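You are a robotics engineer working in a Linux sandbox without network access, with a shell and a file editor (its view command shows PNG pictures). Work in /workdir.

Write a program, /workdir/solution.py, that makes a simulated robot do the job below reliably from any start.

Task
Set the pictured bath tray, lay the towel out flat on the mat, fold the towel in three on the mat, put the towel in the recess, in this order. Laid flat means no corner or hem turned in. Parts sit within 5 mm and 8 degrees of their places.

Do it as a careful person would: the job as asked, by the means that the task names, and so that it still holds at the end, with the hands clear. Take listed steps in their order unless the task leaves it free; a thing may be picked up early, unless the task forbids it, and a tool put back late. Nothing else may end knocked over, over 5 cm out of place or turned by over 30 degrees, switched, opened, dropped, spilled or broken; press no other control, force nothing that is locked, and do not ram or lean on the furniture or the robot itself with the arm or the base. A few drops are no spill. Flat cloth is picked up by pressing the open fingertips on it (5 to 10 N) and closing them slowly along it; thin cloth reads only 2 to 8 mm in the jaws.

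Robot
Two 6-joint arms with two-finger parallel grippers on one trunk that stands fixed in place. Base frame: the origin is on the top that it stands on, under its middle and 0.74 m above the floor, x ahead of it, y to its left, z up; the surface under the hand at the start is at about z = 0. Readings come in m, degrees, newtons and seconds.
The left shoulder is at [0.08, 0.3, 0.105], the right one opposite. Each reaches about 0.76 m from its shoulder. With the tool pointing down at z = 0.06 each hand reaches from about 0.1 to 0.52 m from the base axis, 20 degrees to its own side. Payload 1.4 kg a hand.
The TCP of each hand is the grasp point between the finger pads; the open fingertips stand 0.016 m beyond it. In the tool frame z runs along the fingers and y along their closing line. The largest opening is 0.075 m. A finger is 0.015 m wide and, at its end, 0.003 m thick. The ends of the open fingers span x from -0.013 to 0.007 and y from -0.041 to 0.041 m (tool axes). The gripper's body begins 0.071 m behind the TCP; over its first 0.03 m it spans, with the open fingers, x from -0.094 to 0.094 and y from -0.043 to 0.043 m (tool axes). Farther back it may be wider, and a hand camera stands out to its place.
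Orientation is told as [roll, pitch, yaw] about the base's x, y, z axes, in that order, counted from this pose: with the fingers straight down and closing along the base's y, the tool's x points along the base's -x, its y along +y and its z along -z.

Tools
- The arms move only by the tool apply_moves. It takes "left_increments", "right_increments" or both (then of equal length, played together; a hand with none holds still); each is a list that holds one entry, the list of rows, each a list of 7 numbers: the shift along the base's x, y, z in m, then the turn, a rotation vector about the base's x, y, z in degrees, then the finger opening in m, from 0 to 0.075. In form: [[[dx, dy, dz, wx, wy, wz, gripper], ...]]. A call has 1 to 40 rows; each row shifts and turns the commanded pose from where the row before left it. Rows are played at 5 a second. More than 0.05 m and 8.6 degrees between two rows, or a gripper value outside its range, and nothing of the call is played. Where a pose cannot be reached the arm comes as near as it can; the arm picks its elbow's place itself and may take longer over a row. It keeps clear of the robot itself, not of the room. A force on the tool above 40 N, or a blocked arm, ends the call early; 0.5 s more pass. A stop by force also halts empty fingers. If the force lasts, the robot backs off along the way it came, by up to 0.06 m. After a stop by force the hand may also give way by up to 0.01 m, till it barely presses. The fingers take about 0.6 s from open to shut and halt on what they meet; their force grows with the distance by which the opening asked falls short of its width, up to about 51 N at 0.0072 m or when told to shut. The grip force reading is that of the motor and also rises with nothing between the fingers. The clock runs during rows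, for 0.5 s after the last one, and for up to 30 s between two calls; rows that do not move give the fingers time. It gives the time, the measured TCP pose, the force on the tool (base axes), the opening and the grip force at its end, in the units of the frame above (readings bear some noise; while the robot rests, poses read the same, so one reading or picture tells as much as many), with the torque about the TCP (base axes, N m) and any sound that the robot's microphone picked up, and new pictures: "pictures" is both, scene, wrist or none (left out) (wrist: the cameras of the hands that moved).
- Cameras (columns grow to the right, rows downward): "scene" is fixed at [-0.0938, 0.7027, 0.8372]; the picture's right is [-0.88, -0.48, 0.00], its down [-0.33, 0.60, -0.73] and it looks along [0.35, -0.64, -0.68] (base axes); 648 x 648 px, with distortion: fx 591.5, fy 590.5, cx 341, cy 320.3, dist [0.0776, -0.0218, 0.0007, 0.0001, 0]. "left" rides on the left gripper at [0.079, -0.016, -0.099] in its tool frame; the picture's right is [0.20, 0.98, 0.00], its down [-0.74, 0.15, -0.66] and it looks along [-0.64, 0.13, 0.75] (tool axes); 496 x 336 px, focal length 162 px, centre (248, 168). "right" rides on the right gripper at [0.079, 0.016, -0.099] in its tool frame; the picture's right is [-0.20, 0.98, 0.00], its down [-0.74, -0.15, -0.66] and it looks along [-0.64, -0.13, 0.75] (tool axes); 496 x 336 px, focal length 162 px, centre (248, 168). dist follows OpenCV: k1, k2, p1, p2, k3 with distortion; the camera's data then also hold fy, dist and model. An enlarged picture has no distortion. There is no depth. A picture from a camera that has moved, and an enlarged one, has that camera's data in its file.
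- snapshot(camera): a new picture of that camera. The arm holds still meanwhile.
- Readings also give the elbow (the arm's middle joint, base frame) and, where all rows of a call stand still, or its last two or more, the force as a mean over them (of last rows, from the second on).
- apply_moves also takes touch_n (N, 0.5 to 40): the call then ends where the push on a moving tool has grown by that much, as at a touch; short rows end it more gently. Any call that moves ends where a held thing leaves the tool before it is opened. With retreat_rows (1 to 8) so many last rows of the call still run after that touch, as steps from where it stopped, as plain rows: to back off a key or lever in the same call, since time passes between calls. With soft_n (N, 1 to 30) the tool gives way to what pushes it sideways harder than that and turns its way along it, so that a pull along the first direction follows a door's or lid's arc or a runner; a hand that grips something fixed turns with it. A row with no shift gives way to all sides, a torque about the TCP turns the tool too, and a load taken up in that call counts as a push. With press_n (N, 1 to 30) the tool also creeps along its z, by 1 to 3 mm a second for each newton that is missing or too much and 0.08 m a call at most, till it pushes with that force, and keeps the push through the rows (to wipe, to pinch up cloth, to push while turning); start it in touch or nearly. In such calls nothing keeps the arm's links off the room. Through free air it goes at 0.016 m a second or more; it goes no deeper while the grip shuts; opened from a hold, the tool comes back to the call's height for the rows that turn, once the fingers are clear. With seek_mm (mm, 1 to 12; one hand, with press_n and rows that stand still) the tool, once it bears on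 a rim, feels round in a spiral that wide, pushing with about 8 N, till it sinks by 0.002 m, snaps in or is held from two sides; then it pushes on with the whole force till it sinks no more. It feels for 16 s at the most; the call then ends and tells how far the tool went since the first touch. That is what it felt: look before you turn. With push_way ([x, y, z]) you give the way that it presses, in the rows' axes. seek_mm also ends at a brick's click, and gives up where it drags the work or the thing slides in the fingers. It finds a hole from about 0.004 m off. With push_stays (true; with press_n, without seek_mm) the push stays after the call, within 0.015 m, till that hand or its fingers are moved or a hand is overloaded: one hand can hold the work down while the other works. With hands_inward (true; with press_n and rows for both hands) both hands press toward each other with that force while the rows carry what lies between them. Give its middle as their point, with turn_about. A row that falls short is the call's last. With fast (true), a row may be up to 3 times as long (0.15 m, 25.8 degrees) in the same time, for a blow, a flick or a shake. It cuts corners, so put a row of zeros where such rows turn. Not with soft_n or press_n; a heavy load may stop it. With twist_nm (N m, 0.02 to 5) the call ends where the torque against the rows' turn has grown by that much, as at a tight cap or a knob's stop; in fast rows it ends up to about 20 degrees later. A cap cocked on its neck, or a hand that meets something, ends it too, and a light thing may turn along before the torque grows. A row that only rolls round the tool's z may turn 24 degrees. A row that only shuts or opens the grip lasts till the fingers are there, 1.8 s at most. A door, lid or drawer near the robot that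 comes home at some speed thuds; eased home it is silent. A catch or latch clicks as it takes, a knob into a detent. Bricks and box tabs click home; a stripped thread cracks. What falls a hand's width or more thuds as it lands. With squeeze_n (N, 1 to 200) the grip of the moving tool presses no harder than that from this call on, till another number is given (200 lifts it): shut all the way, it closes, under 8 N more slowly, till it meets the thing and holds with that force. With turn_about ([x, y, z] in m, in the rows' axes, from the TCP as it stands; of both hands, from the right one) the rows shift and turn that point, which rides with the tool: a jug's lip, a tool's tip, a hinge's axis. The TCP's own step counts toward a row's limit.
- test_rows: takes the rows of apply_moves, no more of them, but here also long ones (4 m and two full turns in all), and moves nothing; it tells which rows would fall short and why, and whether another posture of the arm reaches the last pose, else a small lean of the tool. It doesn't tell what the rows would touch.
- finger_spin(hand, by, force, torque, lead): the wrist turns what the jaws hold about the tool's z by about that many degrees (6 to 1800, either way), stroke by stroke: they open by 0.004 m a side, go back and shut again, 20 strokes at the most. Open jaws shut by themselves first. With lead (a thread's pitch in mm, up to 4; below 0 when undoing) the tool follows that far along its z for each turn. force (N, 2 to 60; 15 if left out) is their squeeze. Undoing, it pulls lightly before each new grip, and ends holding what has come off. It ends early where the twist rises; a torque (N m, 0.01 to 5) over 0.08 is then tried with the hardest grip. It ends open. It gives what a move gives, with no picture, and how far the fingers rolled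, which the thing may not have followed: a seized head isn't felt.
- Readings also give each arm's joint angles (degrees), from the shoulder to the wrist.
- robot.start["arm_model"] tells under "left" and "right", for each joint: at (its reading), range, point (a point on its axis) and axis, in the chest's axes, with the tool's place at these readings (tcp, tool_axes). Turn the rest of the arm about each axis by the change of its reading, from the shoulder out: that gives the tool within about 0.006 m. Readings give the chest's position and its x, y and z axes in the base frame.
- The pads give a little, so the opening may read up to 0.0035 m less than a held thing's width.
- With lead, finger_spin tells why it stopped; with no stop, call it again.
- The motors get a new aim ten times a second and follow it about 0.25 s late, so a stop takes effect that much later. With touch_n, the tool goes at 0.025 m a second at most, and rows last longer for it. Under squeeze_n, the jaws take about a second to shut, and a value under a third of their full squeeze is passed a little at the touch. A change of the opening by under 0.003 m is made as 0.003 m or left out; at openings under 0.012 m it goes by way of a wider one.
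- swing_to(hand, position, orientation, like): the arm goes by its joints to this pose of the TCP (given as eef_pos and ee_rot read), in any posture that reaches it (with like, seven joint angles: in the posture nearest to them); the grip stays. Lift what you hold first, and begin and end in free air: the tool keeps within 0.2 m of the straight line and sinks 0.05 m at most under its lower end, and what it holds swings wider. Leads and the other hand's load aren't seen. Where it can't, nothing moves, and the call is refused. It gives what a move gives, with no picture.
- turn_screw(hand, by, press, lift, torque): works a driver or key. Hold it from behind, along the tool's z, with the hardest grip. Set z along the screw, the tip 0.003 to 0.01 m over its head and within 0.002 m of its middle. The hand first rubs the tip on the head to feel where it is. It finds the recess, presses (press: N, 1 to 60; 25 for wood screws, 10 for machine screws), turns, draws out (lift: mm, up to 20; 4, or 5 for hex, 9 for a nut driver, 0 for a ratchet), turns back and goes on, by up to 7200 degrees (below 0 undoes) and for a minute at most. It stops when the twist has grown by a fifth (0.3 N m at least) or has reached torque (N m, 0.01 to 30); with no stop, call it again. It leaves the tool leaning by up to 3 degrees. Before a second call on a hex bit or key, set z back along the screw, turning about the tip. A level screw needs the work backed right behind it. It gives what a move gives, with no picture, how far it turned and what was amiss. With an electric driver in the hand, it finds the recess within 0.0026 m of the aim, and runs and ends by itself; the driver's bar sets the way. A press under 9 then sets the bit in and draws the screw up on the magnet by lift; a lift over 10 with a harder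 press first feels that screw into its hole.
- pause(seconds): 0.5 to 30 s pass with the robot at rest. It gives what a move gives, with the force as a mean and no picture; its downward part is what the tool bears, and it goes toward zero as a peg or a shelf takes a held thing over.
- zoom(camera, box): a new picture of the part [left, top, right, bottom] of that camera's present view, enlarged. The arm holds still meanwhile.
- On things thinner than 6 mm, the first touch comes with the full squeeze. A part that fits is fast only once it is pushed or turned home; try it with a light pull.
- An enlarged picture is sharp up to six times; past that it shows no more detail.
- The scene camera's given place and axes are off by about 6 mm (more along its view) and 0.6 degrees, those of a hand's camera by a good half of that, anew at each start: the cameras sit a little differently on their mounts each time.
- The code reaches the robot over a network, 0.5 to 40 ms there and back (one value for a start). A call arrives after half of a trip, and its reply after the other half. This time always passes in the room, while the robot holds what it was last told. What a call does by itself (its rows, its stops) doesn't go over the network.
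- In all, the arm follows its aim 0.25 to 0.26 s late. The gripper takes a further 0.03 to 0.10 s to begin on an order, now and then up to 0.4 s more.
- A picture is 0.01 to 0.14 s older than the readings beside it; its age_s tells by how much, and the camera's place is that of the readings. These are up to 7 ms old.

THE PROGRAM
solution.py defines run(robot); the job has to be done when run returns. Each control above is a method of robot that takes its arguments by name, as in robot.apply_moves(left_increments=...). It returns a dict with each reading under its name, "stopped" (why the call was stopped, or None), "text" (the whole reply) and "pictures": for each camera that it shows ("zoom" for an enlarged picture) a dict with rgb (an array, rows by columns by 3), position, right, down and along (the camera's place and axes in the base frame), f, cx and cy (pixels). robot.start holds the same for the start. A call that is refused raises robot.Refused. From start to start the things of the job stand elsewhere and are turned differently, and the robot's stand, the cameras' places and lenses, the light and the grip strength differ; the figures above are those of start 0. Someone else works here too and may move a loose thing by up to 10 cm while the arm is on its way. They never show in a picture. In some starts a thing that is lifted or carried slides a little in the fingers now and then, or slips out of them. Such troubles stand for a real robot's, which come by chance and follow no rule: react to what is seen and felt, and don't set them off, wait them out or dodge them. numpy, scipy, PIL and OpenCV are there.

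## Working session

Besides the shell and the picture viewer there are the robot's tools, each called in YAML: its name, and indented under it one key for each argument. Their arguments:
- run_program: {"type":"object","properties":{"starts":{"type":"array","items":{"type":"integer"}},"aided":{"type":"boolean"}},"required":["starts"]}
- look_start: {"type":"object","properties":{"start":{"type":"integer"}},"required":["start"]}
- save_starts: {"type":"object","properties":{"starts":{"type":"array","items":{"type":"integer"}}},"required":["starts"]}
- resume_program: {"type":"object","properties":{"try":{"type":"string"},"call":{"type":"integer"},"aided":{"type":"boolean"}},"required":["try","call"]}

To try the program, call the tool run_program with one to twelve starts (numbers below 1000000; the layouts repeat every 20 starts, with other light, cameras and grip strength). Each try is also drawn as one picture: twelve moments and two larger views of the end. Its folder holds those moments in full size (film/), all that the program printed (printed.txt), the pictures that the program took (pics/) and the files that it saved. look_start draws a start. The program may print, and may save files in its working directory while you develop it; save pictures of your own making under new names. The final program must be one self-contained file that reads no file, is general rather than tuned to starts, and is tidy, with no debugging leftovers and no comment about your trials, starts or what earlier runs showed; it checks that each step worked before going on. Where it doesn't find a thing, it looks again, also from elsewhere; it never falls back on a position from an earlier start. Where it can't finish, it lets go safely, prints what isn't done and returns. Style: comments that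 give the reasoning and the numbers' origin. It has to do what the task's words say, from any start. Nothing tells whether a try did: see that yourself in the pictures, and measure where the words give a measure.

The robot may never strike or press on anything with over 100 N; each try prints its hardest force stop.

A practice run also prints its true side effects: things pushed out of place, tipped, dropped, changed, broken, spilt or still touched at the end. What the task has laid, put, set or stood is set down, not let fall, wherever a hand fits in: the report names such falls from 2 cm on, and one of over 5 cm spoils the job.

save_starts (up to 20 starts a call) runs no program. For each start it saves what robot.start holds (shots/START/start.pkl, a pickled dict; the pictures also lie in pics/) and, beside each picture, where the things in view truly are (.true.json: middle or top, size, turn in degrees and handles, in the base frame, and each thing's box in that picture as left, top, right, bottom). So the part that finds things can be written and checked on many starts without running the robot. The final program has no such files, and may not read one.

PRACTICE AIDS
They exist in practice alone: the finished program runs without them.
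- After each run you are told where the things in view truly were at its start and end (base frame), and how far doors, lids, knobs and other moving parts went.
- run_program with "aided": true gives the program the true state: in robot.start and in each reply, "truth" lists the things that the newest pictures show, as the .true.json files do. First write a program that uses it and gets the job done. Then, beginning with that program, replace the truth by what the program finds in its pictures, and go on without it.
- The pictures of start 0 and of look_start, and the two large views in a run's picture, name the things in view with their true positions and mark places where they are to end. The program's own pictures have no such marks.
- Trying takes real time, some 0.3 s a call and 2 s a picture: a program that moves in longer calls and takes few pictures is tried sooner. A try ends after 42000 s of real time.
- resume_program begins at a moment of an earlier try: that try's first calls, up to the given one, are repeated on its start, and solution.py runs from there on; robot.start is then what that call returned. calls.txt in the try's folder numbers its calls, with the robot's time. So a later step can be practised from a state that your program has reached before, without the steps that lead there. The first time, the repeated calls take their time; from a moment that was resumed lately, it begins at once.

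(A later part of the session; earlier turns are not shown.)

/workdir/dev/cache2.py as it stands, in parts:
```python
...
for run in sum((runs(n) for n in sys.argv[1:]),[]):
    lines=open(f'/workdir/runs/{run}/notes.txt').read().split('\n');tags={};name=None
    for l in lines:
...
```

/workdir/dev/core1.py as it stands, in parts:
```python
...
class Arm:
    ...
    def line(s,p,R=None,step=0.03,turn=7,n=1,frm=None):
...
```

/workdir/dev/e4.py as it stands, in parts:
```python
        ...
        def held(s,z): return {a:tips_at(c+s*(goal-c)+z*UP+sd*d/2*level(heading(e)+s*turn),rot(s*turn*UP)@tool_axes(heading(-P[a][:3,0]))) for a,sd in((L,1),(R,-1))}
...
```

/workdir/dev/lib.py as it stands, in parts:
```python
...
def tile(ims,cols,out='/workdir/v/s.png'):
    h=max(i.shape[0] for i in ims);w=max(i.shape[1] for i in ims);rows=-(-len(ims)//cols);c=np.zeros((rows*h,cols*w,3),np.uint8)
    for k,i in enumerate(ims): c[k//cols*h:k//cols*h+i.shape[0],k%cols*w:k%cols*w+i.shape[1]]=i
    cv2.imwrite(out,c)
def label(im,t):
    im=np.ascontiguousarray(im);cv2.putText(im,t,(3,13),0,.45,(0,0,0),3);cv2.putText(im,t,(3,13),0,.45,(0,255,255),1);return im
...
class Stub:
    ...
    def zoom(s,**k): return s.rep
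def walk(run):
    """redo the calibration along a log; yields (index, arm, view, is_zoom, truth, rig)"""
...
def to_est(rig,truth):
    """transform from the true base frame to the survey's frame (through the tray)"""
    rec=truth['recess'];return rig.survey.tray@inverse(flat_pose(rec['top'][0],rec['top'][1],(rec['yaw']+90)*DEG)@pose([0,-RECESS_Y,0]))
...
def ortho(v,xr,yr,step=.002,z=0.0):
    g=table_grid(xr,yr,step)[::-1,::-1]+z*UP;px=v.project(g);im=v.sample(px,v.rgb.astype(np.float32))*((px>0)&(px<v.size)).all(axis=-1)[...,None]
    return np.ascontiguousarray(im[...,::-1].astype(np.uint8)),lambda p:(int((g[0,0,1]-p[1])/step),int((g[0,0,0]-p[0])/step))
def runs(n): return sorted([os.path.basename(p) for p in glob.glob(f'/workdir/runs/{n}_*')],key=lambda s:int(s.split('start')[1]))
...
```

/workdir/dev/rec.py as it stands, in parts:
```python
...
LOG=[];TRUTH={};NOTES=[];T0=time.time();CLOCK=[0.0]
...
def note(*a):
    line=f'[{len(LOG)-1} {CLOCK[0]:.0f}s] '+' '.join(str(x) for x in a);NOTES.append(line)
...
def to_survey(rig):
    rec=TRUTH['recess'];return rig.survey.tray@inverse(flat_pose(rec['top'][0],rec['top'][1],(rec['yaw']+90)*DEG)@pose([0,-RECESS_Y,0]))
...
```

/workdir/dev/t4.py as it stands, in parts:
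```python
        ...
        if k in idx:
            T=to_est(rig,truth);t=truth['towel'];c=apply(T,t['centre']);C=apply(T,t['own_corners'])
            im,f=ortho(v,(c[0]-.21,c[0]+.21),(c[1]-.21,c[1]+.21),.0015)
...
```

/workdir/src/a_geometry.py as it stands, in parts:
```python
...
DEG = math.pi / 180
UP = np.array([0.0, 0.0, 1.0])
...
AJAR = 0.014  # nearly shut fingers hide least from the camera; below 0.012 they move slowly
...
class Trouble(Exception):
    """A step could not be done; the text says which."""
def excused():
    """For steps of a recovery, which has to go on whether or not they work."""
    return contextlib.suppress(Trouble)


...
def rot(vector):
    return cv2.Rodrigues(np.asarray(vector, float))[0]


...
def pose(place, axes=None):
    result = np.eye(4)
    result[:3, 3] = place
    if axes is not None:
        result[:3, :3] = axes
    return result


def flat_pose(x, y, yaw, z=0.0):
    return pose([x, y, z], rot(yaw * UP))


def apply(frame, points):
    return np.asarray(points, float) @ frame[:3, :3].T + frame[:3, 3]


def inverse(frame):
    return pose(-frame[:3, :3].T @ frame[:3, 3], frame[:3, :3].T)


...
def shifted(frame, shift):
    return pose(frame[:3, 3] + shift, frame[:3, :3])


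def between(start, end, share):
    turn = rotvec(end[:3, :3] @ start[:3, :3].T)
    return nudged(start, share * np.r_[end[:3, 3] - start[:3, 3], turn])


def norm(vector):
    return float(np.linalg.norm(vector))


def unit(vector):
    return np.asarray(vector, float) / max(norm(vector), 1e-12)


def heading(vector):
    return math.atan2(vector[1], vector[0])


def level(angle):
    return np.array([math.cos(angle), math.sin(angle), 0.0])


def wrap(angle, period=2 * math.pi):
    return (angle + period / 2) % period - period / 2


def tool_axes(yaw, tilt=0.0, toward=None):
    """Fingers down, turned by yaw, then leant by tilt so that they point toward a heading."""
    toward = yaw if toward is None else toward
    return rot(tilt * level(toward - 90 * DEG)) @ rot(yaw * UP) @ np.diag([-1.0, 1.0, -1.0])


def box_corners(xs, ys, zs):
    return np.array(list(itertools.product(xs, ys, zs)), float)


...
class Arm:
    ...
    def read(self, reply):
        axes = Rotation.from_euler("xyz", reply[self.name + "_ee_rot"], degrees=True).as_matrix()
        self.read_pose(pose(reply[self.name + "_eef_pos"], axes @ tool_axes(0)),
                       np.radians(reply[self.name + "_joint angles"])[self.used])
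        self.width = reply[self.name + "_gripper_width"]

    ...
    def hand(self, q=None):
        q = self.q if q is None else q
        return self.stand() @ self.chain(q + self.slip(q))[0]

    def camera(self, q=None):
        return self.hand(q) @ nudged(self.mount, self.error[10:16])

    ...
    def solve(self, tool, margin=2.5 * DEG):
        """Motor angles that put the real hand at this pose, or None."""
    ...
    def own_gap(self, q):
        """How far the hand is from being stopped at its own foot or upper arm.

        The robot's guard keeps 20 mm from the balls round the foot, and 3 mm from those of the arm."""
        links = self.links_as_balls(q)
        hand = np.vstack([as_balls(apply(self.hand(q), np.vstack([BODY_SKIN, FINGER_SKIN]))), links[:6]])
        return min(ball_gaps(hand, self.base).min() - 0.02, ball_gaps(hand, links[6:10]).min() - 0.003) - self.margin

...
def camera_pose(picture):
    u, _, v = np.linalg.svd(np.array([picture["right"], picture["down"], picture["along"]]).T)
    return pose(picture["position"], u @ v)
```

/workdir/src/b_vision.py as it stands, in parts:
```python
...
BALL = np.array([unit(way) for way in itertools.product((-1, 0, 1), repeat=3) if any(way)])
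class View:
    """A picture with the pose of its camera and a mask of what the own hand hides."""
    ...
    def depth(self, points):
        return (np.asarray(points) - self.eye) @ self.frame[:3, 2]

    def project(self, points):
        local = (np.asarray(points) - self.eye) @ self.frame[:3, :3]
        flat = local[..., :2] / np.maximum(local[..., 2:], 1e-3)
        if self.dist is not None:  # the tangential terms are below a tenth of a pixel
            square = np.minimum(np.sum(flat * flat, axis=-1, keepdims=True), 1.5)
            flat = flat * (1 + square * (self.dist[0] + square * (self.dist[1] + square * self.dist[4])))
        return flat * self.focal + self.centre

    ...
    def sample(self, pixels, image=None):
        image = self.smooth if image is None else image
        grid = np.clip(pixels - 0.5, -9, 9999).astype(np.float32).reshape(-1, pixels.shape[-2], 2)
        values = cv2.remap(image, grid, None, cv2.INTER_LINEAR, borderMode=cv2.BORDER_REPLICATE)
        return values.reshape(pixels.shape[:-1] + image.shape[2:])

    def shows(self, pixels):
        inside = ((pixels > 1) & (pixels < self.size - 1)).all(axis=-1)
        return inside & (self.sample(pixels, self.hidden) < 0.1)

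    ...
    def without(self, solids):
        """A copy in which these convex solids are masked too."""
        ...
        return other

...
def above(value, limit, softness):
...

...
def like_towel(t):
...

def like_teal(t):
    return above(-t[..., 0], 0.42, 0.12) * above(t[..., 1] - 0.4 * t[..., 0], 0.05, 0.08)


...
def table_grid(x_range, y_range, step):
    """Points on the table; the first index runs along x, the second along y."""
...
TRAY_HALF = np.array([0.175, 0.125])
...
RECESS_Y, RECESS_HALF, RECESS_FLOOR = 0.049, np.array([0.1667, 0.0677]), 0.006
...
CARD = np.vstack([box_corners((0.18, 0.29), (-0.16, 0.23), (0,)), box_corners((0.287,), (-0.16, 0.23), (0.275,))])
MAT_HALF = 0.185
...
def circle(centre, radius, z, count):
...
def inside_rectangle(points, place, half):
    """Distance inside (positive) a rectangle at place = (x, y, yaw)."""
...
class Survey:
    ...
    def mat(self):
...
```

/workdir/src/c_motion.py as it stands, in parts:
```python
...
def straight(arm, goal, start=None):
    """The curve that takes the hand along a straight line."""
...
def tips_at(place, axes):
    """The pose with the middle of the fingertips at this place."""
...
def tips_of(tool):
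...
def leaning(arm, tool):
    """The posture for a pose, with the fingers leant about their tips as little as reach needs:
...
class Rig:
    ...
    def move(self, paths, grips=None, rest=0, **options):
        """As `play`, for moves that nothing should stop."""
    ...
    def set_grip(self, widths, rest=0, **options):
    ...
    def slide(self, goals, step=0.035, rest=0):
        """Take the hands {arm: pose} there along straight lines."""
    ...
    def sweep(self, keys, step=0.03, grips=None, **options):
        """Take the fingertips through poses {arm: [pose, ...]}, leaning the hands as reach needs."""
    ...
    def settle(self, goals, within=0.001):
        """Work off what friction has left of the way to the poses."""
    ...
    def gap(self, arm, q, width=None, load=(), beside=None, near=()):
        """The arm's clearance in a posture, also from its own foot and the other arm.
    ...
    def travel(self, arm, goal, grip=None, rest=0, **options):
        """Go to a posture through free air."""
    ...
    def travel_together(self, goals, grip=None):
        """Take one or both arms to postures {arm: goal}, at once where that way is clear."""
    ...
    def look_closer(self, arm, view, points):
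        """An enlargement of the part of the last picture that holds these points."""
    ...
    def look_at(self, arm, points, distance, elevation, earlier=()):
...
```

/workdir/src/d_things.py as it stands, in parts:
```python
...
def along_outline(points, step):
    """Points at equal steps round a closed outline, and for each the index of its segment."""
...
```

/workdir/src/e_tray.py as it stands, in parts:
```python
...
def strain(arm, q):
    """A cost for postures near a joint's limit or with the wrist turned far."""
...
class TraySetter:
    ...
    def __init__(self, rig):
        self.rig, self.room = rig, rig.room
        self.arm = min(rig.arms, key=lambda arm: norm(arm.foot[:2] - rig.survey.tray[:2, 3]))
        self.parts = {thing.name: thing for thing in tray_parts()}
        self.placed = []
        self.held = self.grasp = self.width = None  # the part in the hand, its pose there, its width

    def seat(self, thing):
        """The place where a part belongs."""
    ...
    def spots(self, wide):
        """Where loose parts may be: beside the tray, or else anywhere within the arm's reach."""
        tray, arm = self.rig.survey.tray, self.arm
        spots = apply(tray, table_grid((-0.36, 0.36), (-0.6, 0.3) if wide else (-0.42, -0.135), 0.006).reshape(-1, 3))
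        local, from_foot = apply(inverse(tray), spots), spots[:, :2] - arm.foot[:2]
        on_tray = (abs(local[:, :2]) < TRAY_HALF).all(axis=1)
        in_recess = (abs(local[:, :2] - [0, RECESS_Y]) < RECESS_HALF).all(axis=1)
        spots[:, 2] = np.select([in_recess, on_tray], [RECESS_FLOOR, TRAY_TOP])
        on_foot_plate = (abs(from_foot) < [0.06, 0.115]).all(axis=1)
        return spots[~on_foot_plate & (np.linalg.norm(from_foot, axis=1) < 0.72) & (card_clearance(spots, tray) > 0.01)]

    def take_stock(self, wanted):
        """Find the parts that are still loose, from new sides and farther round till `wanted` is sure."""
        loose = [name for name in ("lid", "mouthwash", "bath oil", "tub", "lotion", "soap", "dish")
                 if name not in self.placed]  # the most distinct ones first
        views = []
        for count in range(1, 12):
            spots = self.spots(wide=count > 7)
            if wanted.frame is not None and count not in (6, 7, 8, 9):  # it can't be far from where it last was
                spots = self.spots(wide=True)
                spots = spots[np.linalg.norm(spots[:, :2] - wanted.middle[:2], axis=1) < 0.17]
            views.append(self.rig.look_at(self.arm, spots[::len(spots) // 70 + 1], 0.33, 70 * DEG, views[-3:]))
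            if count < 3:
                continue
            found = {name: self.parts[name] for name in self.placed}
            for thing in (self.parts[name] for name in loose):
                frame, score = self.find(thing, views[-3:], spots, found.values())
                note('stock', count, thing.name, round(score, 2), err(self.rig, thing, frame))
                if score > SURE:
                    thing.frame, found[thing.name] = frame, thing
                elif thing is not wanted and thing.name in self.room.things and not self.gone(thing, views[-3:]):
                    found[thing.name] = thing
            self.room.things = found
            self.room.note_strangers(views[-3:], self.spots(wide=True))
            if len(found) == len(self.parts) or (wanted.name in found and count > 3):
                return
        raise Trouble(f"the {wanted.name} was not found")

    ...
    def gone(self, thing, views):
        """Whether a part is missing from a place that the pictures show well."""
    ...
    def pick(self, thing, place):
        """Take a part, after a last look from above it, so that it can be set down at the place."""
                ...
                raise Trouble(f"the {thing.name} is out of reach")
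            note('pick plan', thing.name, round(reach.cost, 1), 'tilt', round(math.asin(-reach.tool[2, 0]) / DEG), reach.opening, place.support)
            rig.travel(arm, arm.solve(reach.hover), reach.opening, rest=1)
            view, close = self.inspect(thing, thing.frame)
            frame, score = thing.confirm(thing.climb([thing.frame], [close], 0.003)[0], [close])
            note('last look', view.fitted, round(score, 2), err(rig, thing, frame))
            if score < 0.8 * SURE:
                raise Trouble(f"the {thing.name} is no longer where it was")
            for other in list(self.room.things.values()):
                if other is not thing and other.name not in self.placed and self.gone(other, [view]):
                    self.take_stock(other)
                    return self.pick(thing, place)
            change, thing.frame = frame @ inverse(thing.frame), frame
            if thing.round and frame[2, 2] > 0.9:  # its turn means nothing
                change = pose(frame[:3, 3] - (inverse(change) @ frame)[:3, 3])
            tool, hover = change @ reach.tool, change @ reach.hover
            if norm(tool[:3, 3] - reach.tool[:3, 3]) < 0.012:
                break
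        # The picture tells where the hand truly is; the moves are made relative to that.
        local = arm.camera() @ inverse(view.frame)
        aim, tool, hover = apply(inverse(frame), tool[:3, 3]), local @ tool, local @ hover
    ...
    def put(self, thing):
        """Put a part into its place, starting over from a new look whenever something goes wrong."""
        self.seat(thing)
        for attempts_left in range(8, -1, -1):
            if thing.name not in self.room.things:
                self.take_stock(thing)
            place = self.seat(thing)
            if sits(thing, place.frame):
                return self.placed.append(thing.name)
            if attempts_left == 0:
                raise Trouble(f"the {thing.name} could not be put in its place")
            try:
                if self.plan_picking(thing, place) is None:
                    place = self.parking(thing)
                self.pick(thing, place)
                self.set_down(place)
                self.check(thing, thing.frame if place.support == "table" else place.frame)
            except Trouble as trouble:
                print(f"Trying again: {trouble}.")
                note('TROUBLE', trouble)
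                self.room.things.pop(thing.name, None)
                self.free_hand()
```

```bash
cd /workdir; python3 - <<'E'
p='/workdir/src/e_tray.py';s=open(p).read()
s=s.replace('''            for other in list(self.room.things.values()):
                if other is not thing and other.name not in self.placed and self.gone(other, [view]):
                    self.take_stock(other)
                    return self.pick(thing, place)
''','''            for other in self.room.things.values():  # a part that has been moved may now be in the way
                if other.name not in (thing.name, *self.placed, *self.missed) and self.gone(other, [view]):
                    self.missed.append(other.name)
                    raise Trouble(f"the {other.name} is no longer where it was")
''')
s=s.replace('''        self.placed = []
''','''        self.placed, self.missed = [], []  # names of the parts that are in place, and of those that were moved
''')
s=s.replace('''            spots = self.spots(wide=count > 7)
            if wanted.frame is not None and count not in (6, 7, 8, 9):  # it can't be far from where it last was
                spots = self.spots(wide=True)
                spots = spots[np.linalg.norm(spots[:, :2] - wanted.middle[:2], axis=1) < 0.17]
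''','''            spots = self.spots(wide=count > 7)
            if wanted.frame is not None and count <= 7:  # it can't be far from where it last was
                around = self.spots(wide=True)
                around = around[np.linalg.norm(around[:, :2] - wanted.middle[:2], axis=1) < 0.16]
                spots = around if count > 4 else np.unique(np.vstack([spots, around]).round(6), axis=0)
''')
s=s.replace('''        self.seat(thing)
        for attempts_left''','''        for attempts_left''')
s=s.replace('''            if thing.name not in self.room.things:
                self.take_stock(thing)
            place = self.seat(thing)
''','''            place = self.seat(thing)
            if thing.name not in self.room.things:
                self.take_stock(thing)
''')
s=s.replace("(-0.6, 0.3) if wide else (-0.42, -0.135), 0.006)","(-0.6, 0.3) if wide else (-0.42, -0.13), 0.006)")
open(p,'w').write(s)
E
cat > src/f_towel.py <<'E'


# ---------------------------------------------------------------- seeing the towel

TOWEL = 0.30  # its side, as measured on the mat
CLOTH = 0.004  # its thickness

# A corner of the outline: its place, its number along the outline, its angle, the ways of
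# the two edges that leave it, and how likely it is a corner of the towel itself.
Corner = collections.namedtuple("Corner", "place index angle edges trust")


class Outline:
    """The towel's outline at height z, from pictures taken from above."""

    CELL, STEP = 0.001, 0.002  # the sizes of the map's cells and of the steps along the outline

    def __init__(self, looks, mat, z):
        """`looks` are pairs of a whole picture and an enlargement of it."""
        grid = table_grid((0.0, 0.8), (-0.4, 0.85), self.CELL) + z * UP
        on_strip = apply(inverse(mat), grid)[..., 0] < -MAT_HALF - 0.005
        blue = np.full(grid.shape[:2], np.nan)
        for views in looks:
            seen = np.full(grid.shape[:2], np.nan)
            for view in views:
                pixels = view.project(grid)
                towel = np.where(on_strip, view.sample(pixels, view.looks(like_lit_towel)),
                                 view.sample(pixels, view.looks(like_towel)))
                seen = np.where(view.shows(pixels), towel, seen)
            blue = np.fmin(blue, seen)  # what stands up spreads in each picture, but to different sides
        mask = cv2.morphologyEx((blue > 0.5).astype(np.uint8), cv2.MORPH_OPEN, np.ones((3, 3)))
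        mask = cv2.morphologyEx(mask, cv2.MORPH_CLOSE, np.ones((5, 5)))
        contours, _ = cv2.findContours(mask, cv2.RETR_EXTERNAL, cv2.CHAIN_APPROX_NONE)
        contour = max(contours, key=cv2.contourArea, default=np.zeros((1, 1, 2), np.int32))
        self.area = cv2.contourArea(contour) * self.CELL ** 2
        self.found = self.area > 0.003
        if self.found:
            columns, rows = contour[:, 0].T
            unseen = cv2.dilate(np.isnan(blue).astype(np.uint8), np.ones((7, 7)))
            self.whole = unseen[rows, columns].sum() < 10
            points = ndimage.gaussian_filter1d(grid[rows, columns] * [1, 1, 0], 1.5, axis=0, mode="wrap")
            anticlockwise = np.cross(points, np.roll(points, -1, axis=0))[:, 2].sum() > 0
            self.points = along_outline(points if anticlockwise else points[::-1], self.STEP)[0]
            moments = cv2.moments(contour)
            self.middle = grid[round(moments["m01"] / moments["m00"]), round(moments["m10"] / moments["m00"])] * [1, 1, 0]
            self.fit_box(heading(mat[:3, 0]))

    def fit_box(self, yaw):
        """The smallest rectangle round it, with its x axis nearest to this heading."""
        turn = wrap(cv2.minAreaRect((1000 * self.points[:, :2]).astype(np.float32))[2] * DEG - yaw, 90 * DEG)
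        local = self.points @ rot((yaw + turn) * UP)
        low, high = local.min(axis=0), local.max(axis=0)
        self.box = flat_pose(0, 0, yaw + turn) @ pose((low + high) / 2)
        self.size = (high - low)[:2]
        self.fill = self.area / self.size.prod()
        corners = apply(self.box, box_corners(*np.outer(self.size / 2, (-1, 1)), (0,)))
        self.blunt = cdist(corners, self.points).min(axis=1).max()  # how far it keeps from the box's corners

    def stretch(self, first, count):
        """So many steps of the outline from a point on; backward if negative."""
        return self.points[(first + np.sign(count) * np.arange(abs(count) + 1)) % len(self.points)]

    def corners(self):
        """Where the outline turns outward by more than 50 degrees within 2 cm."""
        back, ahead = (np.roll(self.points, k, axis=0) - self.points for k in (10, -10))
        angles = (np.arctan2(back[:, 1], back[:, 0]) - np.arctan2(ahead[:, 1], ahead[:, 0])) % (2 * math.pi)
        corners = []
        for k in np.flatnonzero((angles == ndimage.minimum_filter1d(angles, 21, mode="wrap")) & (angles < 130 * DEG)):
            sides = [self.stretch(k, count) for count in (25, -25)]
            edges = [unit(side[17] - side[3]) for side in sides]
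            angle = math.acos(edges[0] @ edges[1])
            # A real corner is square with straight hems where it lies flat, and pointed where it curls.
            square = math.exp(-((angle / DEG - 87) / 16) ** 2 - (max(map(bow, sides)) / 0.005) ** 2)
            crisp = np.interp(angles[k] - angle, (8 * DEG, 25 * DEG), (1, 0.6))
            trust = crisp * max(square, np.interp(angle / DEG, (60, 95, 125), (0.65, 0.45, 0.15)))
            corners.append(Corner(self.points[k], k, angle, edges, trust))
        return corners

    def hem(self, one, other):
        """The shorter stretch of outline between two corners."""
        return self.stretch(one.index, round(wrap(other.index - one.index, len(self.points))))

    def agrees(self, view, spot):
        """Whether a picture shows the towel's edge near this spot about where the outline has it."""
        points = self.points[np.linalg.norm(self.points - spot * [1, 1, 0], axis=1) < 0.07]
        inward = np.cross(UP, np.gradient(self.points, axis=0))[np.linalg.norm(self.points - spot * [1, 1, 0], axis=1) < 0.07]
        inner, outer = (view.project(points + side * 0.008 * inward / self.STEP + CLOTH * UP) for side in (1, -1))
        shown = view.shows(inner) & view.shows(outer)
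        inside, outside = (view.sample(pixels, view.looks(like_towel))[shown] > 0.5 for pixels in (inner, outer))
        return shown.sum() < 15 or (inside.mean() > 0.6 and outside.mean() < 0.85)


def bow(points):
    """How far a line of points strays from the straight line between its ends."""
    return abs(np.cross(unit(points[-1] - points[0]), points - points[0])[:, 2]).max()


# ---------------------------------------------------------------- handling the towel

PINCH = 0.034  # the opening from which the fingers gather a ridge of cloth
RIDGE = 0.006  # what that ridge then reads
# Out of the cameras' way, with the hands above all that stands on the table (degrees).
REST = {"left": (35, -15, 90, 80, 90, 0), "right": (0, -15, 90, 80, 90, 0)}

# A way to pinch: its cost, the spot between the fingertips, the heading of the closing line, the opening.
Pinch = collections.namedtuple("Pinch", "cost spot closing opening")


def corner_pinches(corner, toward, opening):
    """Ways to pinch a corner, the hem toward this place being the one that is to be held.

    Flat cloth buckles best when the fingers close along a hem; a curled point is gripped across."""
    hem, side = sorted(corner.edges, key=lambda edge: -edge @ (toward - corner.place))
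    if corner.angle < 68 * DEG:
        middle = unit(hem + side)
        spot = corner.place + np.clip(0.012 / math.tan(corner.angle / 2), 0.022, 0.036) * opening / PINCH * middle
        return [Pinch(0.0, spot, heading(middle) + 90 * DEG, opening), Pinch(0.9, spot, heading(middle), opening)]
    return [Pinch(cost, corner.place + (opening / 2 + 0.005) * along + 0.014 * other, heading(along), opening)
            for cost, along, other in ((0.0, hem, side), (0.5, side, hem))]


def yaw_of(tool):
    """The yaw of a tool whose closing line is about level."""
    return heading(tool[:3, 1]) - 90 * DEG


class TowelHandler:
    """Spreads the towel, folds it and carries it to the recess, judging each step by its outline."""

    def __init__(self, rig):
        self.rig, self.mat = rig, rig.survey.mat
        self.arms = self.left, self.right = rig.arms
        self.sides = {self.left: 1, self.right: -1}
        self.expected = apply(self.mat, [0, 2 * MAT_HALF, 0])  # where to look first: beside the mat
        self.opening, self.misses = PINCH, 0
        # Of the room that the mat leaves round the towel, 25 mm are used to bring it where both arms reach best.
        self.target = self.mat @ pose(np.clip(apply(inverse(self.mat), [0.36, 0.06, 0]), -0.025, 0.025))

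    def rest(self, arm):
        return np.radians(REST[arm.name])

    def look(self, z=CLOTH):
        """The towel's outline. It looks again from other sides while a part is hidden, and elsewhere if it sees none."""
        rig, arm = self.rig, self.left
        places = [apply(self.mat, place) for place in ([0, 0, 0], [0, 0.45, 0], [0, -0.25, 0], [-0.15, 0.2, 0])]
        if abs(self.right.q - self.rest(self.right)).max() > 3 * DEG:
            rig.travel(self.right, self.rest(self.right))
        looks = []
        for _ in range(7):
            area = self.expected + table_grid((-0.19, 0.2), (-0.19, 0.2), 0.095).reshape(-1, 3)
            view = rig.look_at(arm, area, 0.42, 85 * DEG, [view for view, _ in looks])
            looks.append([each.without([apply(rig.survey.tray, CARD)]) for each in (view, rig.look_closer(arm, view, area))])
            outline = Outline(looks, rig.survey.mat, z)
            if outline.found:
                self.expected = outline.middle
                if outline.whole or len(looks) == 3:
                    note('TOWEL', view.fitted, len(looks), outline.whole, round(outline.area / TOWEL ** 2, 3), 'size', outline.size, 'fill', round(outline.fill, 3), 'blunt', round(outline.blunt, 4), 'at', outline.box[:2, 3], round(heading(outline.box[:3, 0]) / DEG), towel_truth(rig))
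                    return outline
            elif places:
                self.expected, looks = places.pop(0), []
        raise Trouble("the towel was not found")

    # -- planning

    def pinch_poses(self, arm, pinches):
        """(cost, pose, pinch) for the ways in which an arm can do these pinches, the cheapest first.

        Both fingertips must bear on the table, so the hand leans only about its closing line."""
        options = []
        for pinch, side, off in itertools.product(pinches, (-90, 90), (0, -12, 12, -24, 24)):
            for tilt in sorted(range(-44, 45, 4), key=abs):
                tool = tips_at(pinch.spot, tool_axes(pinch.closing + (side + off) * DEG, tilt * DEG))
                low, high = (arm.solve(shifted(tool, z * UP), 4 * DEG) for z in (-0.01, 0.03))
                if low is not None and high is not None and min(arm.own_gap(low), arm.own_gap(high)) > 0.003:
                    if self.rig.gap(arm, high, pinch.opening, beside=self.rest(self.rig.other(arm))) > 0.003:
                        options.append((pinch.cost + abs(off) / 30 + (tilt / 35) ** 2 + strain(arm, low) / 2, tool, pinch))
                    break
        return sorted(options, key=lambda option: option[0])

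    def clearance(self, tools, near=("table",)):
        """The least gap of the arms with their fingertips at these poses {arm: pose}."""
        postures = {arm: leaning(arm, tool) for arm, tool in tools.items()}
        if any(q is None for q in postures.values()):
            return -math.inf
        other = {arm: postures.get(self.rig.other(arm), self.rest(self.rig.other(arm))) for arm in tools}
        return min(self.rig.gap(arm, q, PINCH, beside=other[arm], near=near) for arm, q in postures.items())

    def plan_pair(self, pinches, judge):
        """The cheapest way for both hands to do one of their pinches {arm: pinches} and go on from there.

        judge(tools) gives the cost of going on, and the poses at which the arms must keep clear.
        Returns the cost and {arm: (pose, pinch)}, or infinity and None."""
        options = [self.pinch_poses(arm, pinches[arm])[:12] for arm in self.arms]
        ranked = []
        for pair in itertools.product(*options):
            tools = {arm: option[1] for arm, option in zip(self.arms, pair)}
            cost, later = judge(tools)
            ranked.append((cost + pair[0][0] + pair[1][0], pair, [tools, *later]))
        for cost, pair, stages in sorted(ranked, key=lambda entry: entry[0])[:40]:
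            if all(self.clearance(tools) > -0.001 for tools in stages):
                return cost, {arm: option[1:] for arm, option in zip(self.arms, pair)}
        return math.inf, None

    # -- pinching and letting go

    def closing_shifts(self, plan):
        """How far each of two hands has to give way as it closes, so that its inner finger stays put."""
        if len(plan) == 1:
            return {arm: np.zeros(3) for arm in plan}
        shifts = {}
        for arm, (tool, pinch) in plan.items():
            inward = unit(plan[self.rig.other(arm)][1].spot - pinch.spot)
            shifts[arm] = (pinch.opening - RIDGE) / 2 * (inward @ tool[:3, 1]) * tool[:3, 1]
        return shifts

    def pinch(self, plan, outline):
        """Pinch up the cloth as planned {arm: (pose, pinch)} and lift it a little."""
        rig, shifts = self.rig, self.closing_shifts(plan)
        tools = {arm: tool for arm, (tool, _) in plan.items()}
        note('pinch', {a.name: (tips_of(T)[:2], round(yaw_of(T) / DEG), round(math.acos(-T[2, 2]) / DEG), p.cost, p.opening) for a, (T, p) in plan.items()})
        goals = {arm: leaning(arm, shifted(tools[arm], 0.1 * UP)) if arm in plan else self.rest(arm) for arm in self.arms}
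        if any(q is None for q in goals.values()):
            raise Trouble("the towel is out of reach")
        rig.travel_together(goals)
        rig.set_grip({arm: pinch.opening for arm, (_, pinch) in plan.items()})
        if not all([outline.agrees(rig.look(arm), pinch.spot) for arm, (_, pinch) in plan.items()]):
            raise Trouble("the towel is no longer where it was")
        rig.sweep({arm: [shifted(tool, 0.025 * UP)] for arm, tool in tools.items()})
        low = {arm: shifted(tool, (outline.z + 0.007) * UP) for arm, tool in tools.items()}
        rig.slide(low)
        rig.settle(low, 0.002)
        press = {"press_n": 7, "push_way": [0, 0, -1]}
        rig.move({arm: [] for arm in plan}, rest=6, **press)
        state(rig, 'pressed')
        shares = np.linspace(0.2, 1, 5)
        rig.move({arm: [straight(arm, shifted(arm.hand(), shifts[arm]))(share) for share in shares] for arm in plan},
                 {arm: (1 - shares) * pinch.opening for arm, (_, pinch) in plan.items()}, squeeze_n=200, **press)
        state(rig, 'shut')
        self.check_hold(plan)

    def check_hold(self, arms):
        if min(arm.width for arm in arms) < 0.0015:
            self.misses += 1
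            raise Trouble("the fingers have no hold on the towel")

    def haul(self, keys, step=0.025):
        """Sweep with the cloth in the fingers."""
        self.rig.sweep(keys, step)
        self.check_hold(keys)

    def release(self, plan, spread=True):
        """Open the fingers, giving the cloth back the room that the pinch took, and rise."""
        rig, shares = self.rig, np.linspace(0.25, 1, 4)
        shifts = self.closing_shifts({arm: (arm.hand(), pinch._replace(spot=tips_of(arm.hand()))) for arm, (_, pinch) in plan.items()})
        rig.sweep({arm: [shifted(arm.hand(), -shifts[arm] * spread)] for arm in plan}, 0.006,
                  {arm: RIDGE + shares * (pinch.opening - RIDGE) for arm, (_, pinch) in plan.items()})
        state(rig, 'released')

    def rise(self, arms):
        self.rig.sweep({arm: [shifted(arm.hand(), (z - tips_of(arm.hand())[2]) * UP) for z in (0.06, 0.12)] for arm in arms})

    def free_hands(self):
        """After trouble: put down whatever cloth is still held, open the fingers and raise the hands."""
        rig = self.rig
        holding = [arm for arm in self.arms if arm.grip < RIDGE and arm.width > 0.0015]
        for arm in holding:
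            tips = tips_of(arm.hand())
            over_tray = inside_rectangle(tips, rig.survey.places[:3], TRAY_HALF) > -0.02
            with excused():
                rig.sweep({arm: [tips_at(tips * [1, 1, 0] + (0.04 if over_tray else 0.02) * UP,
                                         tool_axes(yaw_of(arm.hand())))]}, 0.025)
        for arm in self.arms:
            if tips_of(arm.hand())[2] < 0.11 or arm in holding:
                with excused():
                    rig.set_grip({arm: max(arm.grip, PINCH)}, rest=1)
                    self.rise([arm])

    # -- spreading

    def drag(self, outline, goal, corners):
        """Pull the towel toward a place by one of these corners, low over the table, so that it unrolls."""
        way = unit(goal - outline.middle)
        options = []
        for corner, arm in itertools.product(corners, self.arms):
            lead = unit(corner.place - outline.middle) @ way
            if self.sides[arm] * apply(inverse(self.mat), corner.place)[1] > -0.2:
                for cost, tool, pinch in self.pinch_poses(arm, corner_pinches(corner, outline.middle, self.opening))[:3]:
                    options.append((cost + 2.5 * (1 - corner.trust) + 3 * (1 - lead) + (arm is self.right), arm, tool, pinch))
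        # The last stretch comes from the far side, which leaves the near hem lying along the mat's.
        stops = [goal + [0.1, 0.18 * -np.sign(way[1]), 0], goal]
        for _, arm, tool, pinch in sorted(options, key=lambda option: option[0]):
            keys = [shifted(tool, 0.035 * UP)]
            for stop in stops if norm(goal - pinch.spot) > 0.3 else stops[1:]:
                bearing = arm.bearing(stop)
                keys.append(tips_at(stop + 0.035 * UP, tool_axes(bearing + np.clip(wrap(yaw_of(tool) - bearing), -1.5, 1.5))))
            keys.append(shifted(keys[-1], -0.027 * UP))
            if all(self.clearance({arm: key}) > -0.001 for key in keys):
                plan = {arm: (tool, pinch)}
                self.pinch(plan, outline)
                self.haul({arm: keys[:1]})
                self.haul({arm: keys[1:]})
                self.release(plan)
                self.rise(plan)
                self.expected = goal - 0.17 * way
                return
        raise Trouble("no corner of the towel is in reach")

    def lay_keys(self, tools, side, span, insets):
        """The poses from the top of the hang to the end of the lay, for a hem that ends up on this side (1: far).

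        The hands sink on an arc within the cloth's length, and tow it only at the end, which draws it smooth."""
        turn = wrap(heading(self.target[:3, 1]) - heading(tips_of(tools[self.left]) - tips_of(tools[self.right])))
        keys = {}
        for arm in self.arms:
            yaw = np.clip(wrap(yaw_of(tools[arm]) + turn), *sorted(self.sides[arm] * np.radians([-100, 50])))
            end = side * (TOWEL / 2 - insets[arm])
            start = max(-side * (TOWEL / 2 + 0.025), 0.195 - self.target[0, 3])  # the arms' feet are in the way of more
            profile = [(0.6 * start, 0.35), (start, 0.31)]
            profile += [(start + (end - start) * (share + 0.1 * math.sin(math.pi * share)), 0.3 - 0.285 * share)
                        for share in np.linspace(0.15, 1, 6)]
            keys[arm] = [tips_at(apply(self.target, [x, self.sides[arm] * span / 2, z]), tool_axes(yaw))
                         for x, z in (*profile, (end, 0.007))]
        return keys, turn

    def plan_lay(self, outline, trailing):
        """The best pair of corners by which to hang the towel up and lay it out, or None.

        `trailing` is the side on which the last lay has left the hem that hung freely."""
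        corners, pairs = outline.corners(), []
        for one, other in itertools.permutations(corners, 2):
            across, hem = one.place - other.place, outline.hem(one, other)
            if not 0.13 < norm(across) < TOWEL + 0.025 or across @ self.target[:3, 1] < -0.2 * norm(across):
                continue
            # Neighbouring corners are a hem's length apart along the outline, and no other lies between.
            worth = one.trust * other.trust * np.interp(norm(across), (0.13, 0.29), (0.35, 1))
            worth *= np.interp(len(hem) * outline.STEP, (0.2, 0.285, 0.34, 0.5), (0.5, 1, 1, 0.35))
            for corner in corners:
                if cdist([corner.place], hem[5:-5]).min() == 0:
                    worth *= 1 - 0.7 * corner.trust
            taut = bow(hem) < 0.012 and norm(across) > TOWEL - 0.02
            side = 1 if np.cross(across, outline.middle - one.place)[2] > 0 else -1
            cost = -2 * math.log(worth) - taut - 1.5 * (side == trailing)
            pairs.append((cost, one, other, side, taut))
        best = (math.inf, None)
        for cost, one, other, side, taut in sorted(pairs, key=lambda pair: pair[0])[:8]:
            def judge(tools):
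                keys, turn = self.lay_keys(tools, side, 0.22, dict.fromkeys(self.arms, 0.014))
                twist = sum(abs(wrap(yaw_of(tools[arm]) + turn - yaw_of(keys[arm][0]))) for arm in self.arms)
                return 1.5 * twist, [{arm: keys[arm][k] for arm in self.arms} for k in (0, 1, -1)]

            if cost < best[0]:
                extra, plan = self.plan_pair({self.left: corner_pinches(one, other.place, self.opening),
                                              self.right: corner_pinches(other, one.place, self.opening)}, judge)
                note('  pair', one.place[:2], round(one.angle / DEG), round(one.trust, 2), other.place[:2], round(other.angle / DEG), round(other.trust, 2), side, taut, round(cost, 1), round(extra, 1))
                if cost + 0.6 * extra < best[0]:
                    best = (cost + 0.6 * extra, (plan, one.place, other.place, side, taut))
        return best[1]

    def lay(self, outline, plan, one, other, side, taut):
        """Hang the towel up by two corners, so that its folds fall out, and lay it out on the mat."""
        rig, tools = self.rig, {arm: tool for arm, (tool, _) in plan.items()}
        inward = side * np.cross(UP, unit(one - other))
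        # Closing across the held hem draws more of the cloth in front of the fingers.
        insets = {arm: np.clip((pinch.spot - one) @ inward + (pinch.opening - RIDGE) / 2 * abs(tool[:3, 1] @ inward), 0.01, 0.04)
                  for arm, (tool, pinch) in plan.items()}
        self.pinch(plan, outline)
        self.haul({arm: [shifted(arm.hand(), 0.05 * UP)] for arm in plan})
        span = norm(tips_of(self.left.hand()) - tips_of(self.right.hand()))
        keys, _ = self.lay_keys(tools, side, span, insets)
        middle = sum(tips_of(arm.hand()) + tips_of(keys[arm][0]) for arm in plan) / 4
        halfway = {arm: between(tips_at(tips_of(arm.hand()), tool_axes(yaw_of(tools[arm]))), keys[arm][0], 0.5) for arm in plan}
        way = unit(tips_of(halfway[self.left]) - tips_of(halfway[self.right]))
        self.haul({arm: [tips_at(middle + self.sides[arm] * span / 2 * way, halfway[arm][:3, :3]), keys[arm][0]] for arm in plan}, 0.03)
        state(rig, 'up')
        if not taut:
            rig.move({self.left: []}, rest=20, press_n=2.5, push_way=self.target[:3, 1].tolist())
            state(rig, 'taut')
            self.check_hold(plan)
            span = norm(tips_of(self.left.hand()) - tips_of(self.right.hand())) - 0.004
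            keys, _ = self.lay_keys(tools, side, span, insets)
        note('span', round(span, 3), taut, side)
        peek(rig, 'hang')
        self.haul({arm: keys[arm][1:-1] for arm in plan})
        ends = {arm: arm.hand(leaning(arm, keys[arm][-1])) for arm in plan}
        rig.slide(ends)
        rig.settle(ends, 0.002)
        self.release(plan)
        self.rise(plan)
        self.expected = self.target[:3, 3]

    def is_flat(self, outline):
        """Whether the outline is the full square, wholly on the mat and about square to it."""
        square = outline.size.min() > TOWEL - 0.009 and outline.fill > 0.945 and outline.blunt < 0.014
        on_mat = inside_rectangle(outline.points, self.rig.survey.places[3:], np.full(2, MAT_HALF)).min() > 0
        return square and on_mat and abs(wrap(heading(outline.box[:3, 0]) - heading(self.mat[:3, 0]))) < 12 * DEG

    def spread(self):
        """Work the towel till it lies flat on the mat. Returns its outline."""
        trailing, areas = 0, []
        for rounds_left in range(ROUNDS, -1, -1):
            outline = self.look()
            if self.is_flat(outline):
                return outline
            if rounds_left == 0:
                raise Trouble("the towel could not be laid out flat")
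            # After a miss, every other pinch gathers more cloth.
            self.opening = PINCH if self.misses % 2 == 0 else 0.05
            away = norm(outline.middle - self.target[:3, 3]) > 0.17
            stuck = len(areas) >= 3 and outline.area < 1.03 * max(areas[-3:-1]) and outline.area < 0.85 * TOWEL ** 2
            try:
                lay = None if away or stuck else self.plan_lay(outline, trailing)
                if lay:
                    areas.append(outline.area)
                    self.lay(outline, *lay)
                    trailing = -lay[3]
                else:
                    trailing, areas = 0, []
                    self.drag(outline, apply(self.target, [-0.03, -0.13 if away else 0.42, 0]), outline.corners())
            except Trouble as trouble:
                print(f"Trying again: {trouble}.")
                note('TROUBLE', trouble)
                self.free_hands()

    # -- folding and carrying

    def fold_over(self, outline, side, travel):
        """Turn the far (1) or near (-1) hem over, so that it comes to lie this much farther in."""
        rig, box, way = self.rig, outline.box, -side * outline.box[:3, 0]
        pinches = {}
        for arm in self.arms:
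            corner = apply(box, [side * outline.size[0] / 2, self.sides[arm] * outline.size[1] / 2, 0])
            along = -self.sides[arm] * box[:3, 1]
            pinches[arm] = [Pinch(0.0, corner + (self.opening / 2 + 0.005) * along + FOLD['inset'] * way, heading(along), self.opening),
                            Pinch(FOLD['across'], corner + 0.014 * along + (self.opening / 2 + FOLD['inset2']) * way, heading(way), self.opening)]
        run = travel - FOLD['less']

        def arc(tools):
            return {arm: [tips_at(tips_of(tool) * [1, 1, 0] + share * run * way + z * UP, tool_axes(yaw_of(tool)))
                          for share, z in ((0.12, 0.04), (0.35, 0.07), (0.6, 0.07), (0.85, 0.05), (1, FOLD['z']))] for arm, tool in tools.items()}

        _, plan = self.plan_pair(pinches, lambda tools: (0, [{arm: keys[-1] for arm, keys in arc(tools).items()}]))
        if plan is None:
            raise Trouble("the hem to be folded is out of reach")
        self.pinch(plan, outline)
        keys = arc({arm: tips_at(tips_of(arm.hand()), tool[:3, :3]) for arm, (tool, _) in plan.items()})
        self.haul(keys, 0.02)
        rig.settle({arm: arm.hand(leaning(arm, keys[arm][-1])) for arm in plan}, 0.002)
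        peek(rig, 'folded')
        self.release(plan)
        peek(rig, 'opened')
        if FOLD['brush']:
            rig.sweep({arm: [shifted(arm.hand(), FOLD['brush'] * way)] for arm in plan}, 0.012)
        self.rise(plan)

    def fold(self, outline):
        """Fold the far third in and the near third over it. Returns the outline."""
        for side, width in ((1, 2 * TOWEL / 3), (-1, TOWEL / 3)):
            before = outline.size[0]
            for attempts_left in range(3, -1, -1):
                self.opening = PINCH if self.misses % 2 == 0 else 0.05
                try:
                    self.fold_over(outline, side, 2 * (outline.size[0] - width) - (0.005 if side > 0 else 0.005))
                except Trouble as trouble:
                    print(f"Trying again: {trouble}.")
                    note('TROUBLE', trouble)
                    self.free_hands()
                outline = self.look((2 if side > 0 else 3) * CLOTH)
                untouched = abs(outline.size[0] - before) < 0.012 and outline.fill > 0.93
                if not untouched or attempts_left == 0:
                    break
            if not (abs(outline.size[0] - width) < FOLD['tolerance'] and abs(outline.size[1] - TOWEL) < 0.025 and outline.fill > FOLD['fill']):
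                raise Trouble("a fold did not come out straight")
        return outline

    def carry(self, outline):
        """Take the folded towel by both ends and lay it lengthwise into the recess."""
        rig = self.rig
        box = outline.box if outline.size[1] > outline.size[0] else outline.box @ flat_pose(0, 0, 90 * DEG)
        length = outline.size.max()
        best = (math.inf, None, None)
        for turn in (90 * DEG, -90 * DEG):
            goal = rig.survey.tray @ flat_pose(0, RECESS_Y, turn)
            pinches = {}
            for arm in self.arms:
                end, inward = apply(box, [0, self.sides[arm] * length / 2, 0]), -self.sides[arm] * box[:3, 1]
                pinches[arm] = [Pinch(0.0, end + CARRY['along'][0] * inward, heading(inward), CARRY['along'][1]),
                                Pinch(CARRY['cost'], end + CARRY['across'][0] * inward, heading(box[:3, 0]), CARRY['across'][1])]

            def way(tools, goal=goal):
                stages = [(0, 0.05), *((share, 0.085) for share in np.linspace(0.1, 1, 6)), (1, 0.05), (1, RECESS_FLOOR + CARRY['z'])]
                return [{arm: between(box, goal, share) @ pose(z * UP) @ inverse(box) @ tips_at(tips_of(tool) * [1, 1, 0], tool_axes(yaw_of(tool)))
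                         for arm, tool in tools.items()} for share, z in stages]

            cost, plan = self.plan_pair(pinches, lambda tools: (0, way(tools)[-2:0:-2]))
            if plan:
                ends = way({arm: tool for arm, (tool, _) in plan.items()})[-1]
                cost += sum((1 + arm.hand(leaning(arm, end))[2, 2]) * 8 for arm, end in ends.items())
                note('  carry', turn, round(cost, 1))
                best = min(best, (cost, plan, way), key=lambda entry: entry[0])
        _, plan, way = best
        if plan is None:
            raise Trouble("the folded towel is out of reach")
        self.pinch(plan, outline)
        stages = way({arm: tips_at(tips_of(arm.hand()), tool[:3, :3]) for arm, (tool, _) in plan.items()})
        self.haul({arm: [stages[0][arm]] for arm in plan}, 0.015)
        peek(rig, 'lifted')
        self.haul({arm: [stage[arm] for stage in stages[1:-1]] for arm in plan})
        for arm in plan:
            rig.look(arm)  # the tray's edges correct the arm's model for this posture
        peek(rig, 'over')
        self.haul({arm: [stages[-1][arm]] for arm in plan}, 0.012)
        rig.settle({arm: arm.hand(leaning(arm, stages[-1][arm])) for arm in plan}, 0.002)
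        state(rig, 'in')
        self.release(plan)
        self.rise(plan)
        self.expected = apply(rig.survey.tray, [0, RECESS_Y, 0])
E
python3 - <<'E'
p='/workdir/src/f_towel.py';s=open(p).read()
s=s.replace('''        grid = table_grid((0.0, 0.8), (-0.4, 0.85), self.CELL) + z * UP
''','''        self.z, grid = z, table_grid((0.0, 0.8), (-0.4, 0.85), self.CELL) + z * UP
''')
open(p,'w').write(s)
p='/workdir/src/b_vision.py';s=open(p).read()
s=s.replace('''def like_teal(t):''','''def like_lit_towel(t):
    """For where the towel may lie on the strip under the robot, which is as blue but darker."""
    return like_towel(t) * above(t[..., 2], -0.42, 0.1)


def like_teal(t):''')
open(p,'w').write(s)
E
cat >> dev/rec.py <<'E'
ROUNDS=14
FOLD=dict(inset=.012,inset2=.003,across=3.,less=.03,z=.03,brush=.04,tolerance=.05,fill=.7)
CARRY=dict(along=(.012,.045),across=(.022,.065),cost=.5,z=.012)
def towel_truth(rig):
    t=TRUTH.get('towel')
    if not t or 'recess' not in TRUTH: return ''
    return f"| open {t['lies_open']} top {t['top_z']} "+' '.join('(%.0f,%.0f,%.0f)'%tuple(c*1000) for c in apply(to_survey(rig),t['own_corners']))
def state(rig,t):
    r=LOG[-1][2]
    note(t,*[f"{a.name[0]}: tip{(tips_of(a.hand())*1000).round()} F{r.get(a.name+'_ft_force')} w{a.width}" for a in rig.arms if a.grip<.07 and a.grip!=AJAR])
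def peek(rig,tag):
    p=rig.robot.start['pictures']['scene'];v=View(p,camera_pose(p));c=sum(tips_of(a.hand()) for a in rig.arms)/2;c[2]/=2
    u=v.project(c);h=min(324,max(54,.24*p['f']/v.depth(c)));u=np.clip(u,h,648-h)
    rig.robot.zoom(camera='scene',box=[int(u[0]-h),int(u[1]-h),int(u[0]+h),int(u[1]+h)]);note('PEEK',tag)
    if tag in('folded','opened','lifted'):
        a=rig.right;rig.look_closer(a,View(rig.robot.start['pictures'][a.name],a.camera()),tips_of(a.hand())+.06*BALL)
E
cat > dev/t21.py <<'E'
from lib import *
import lib,re
# outlines on the pictures of run 008
ims=[]
for run in runs('008')[int(sys.argv[1]):int(sys.argv[2])]:
    notes=open(f'/workdir/runs/{run}/notes.txt').read();want={int(m[1]):m[2] for m in re.finditer(r'\[(\d+) \d+s\] TOWEL (start|dragged|lay1) ',notes)}
    if not want: continue
    for k,arm,v,z,truth,rig in walk(run):
        if not z: whole=v
        if k in want:
            t=time.time();o=Outline([[e.without([apply(rig.survey.tray,CARD)]) for e in(whole,v)]],rig.survey.mat,CLOTH);t=time.time()-t
            im,px=ortho(v,(o.middle[0]-.22,o.middle[0]+.22),(o.middle[1]-.24,o.middle[1]+.24),.0013,CLOTH)
            for p in o.points[::2]: cv2.circle(im,px(p),0,(0,0,255),1)
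            for c in o.corners(): cv2.circle(im,px(c.place),5,(0,0,255),1);cv2.putText(im,f'{c.angle/DEG:.0f}:{c.trust:.2f}',px(c.place),0,.38,(0,0,0),1)
            for i,c in enumerate(apply(to_est(rig,truth),truth['towel']['own_corners'])): cv2.circle(im,px(c),3,(0,255,255),-1)
            ims.append(label(im,f'{run[4:]} {want[k]} {o.area/.09:.2f}/{truth["towel"]["lies_open"]} {o.whole} {t:.1f}'))
        if k>=max(want): break
tile(ims,5)
E
cd dev; time python3 t21.py 0 12
```

```text
real	0m27.511s
user	0m26.955s
sys	0m1.197s
```

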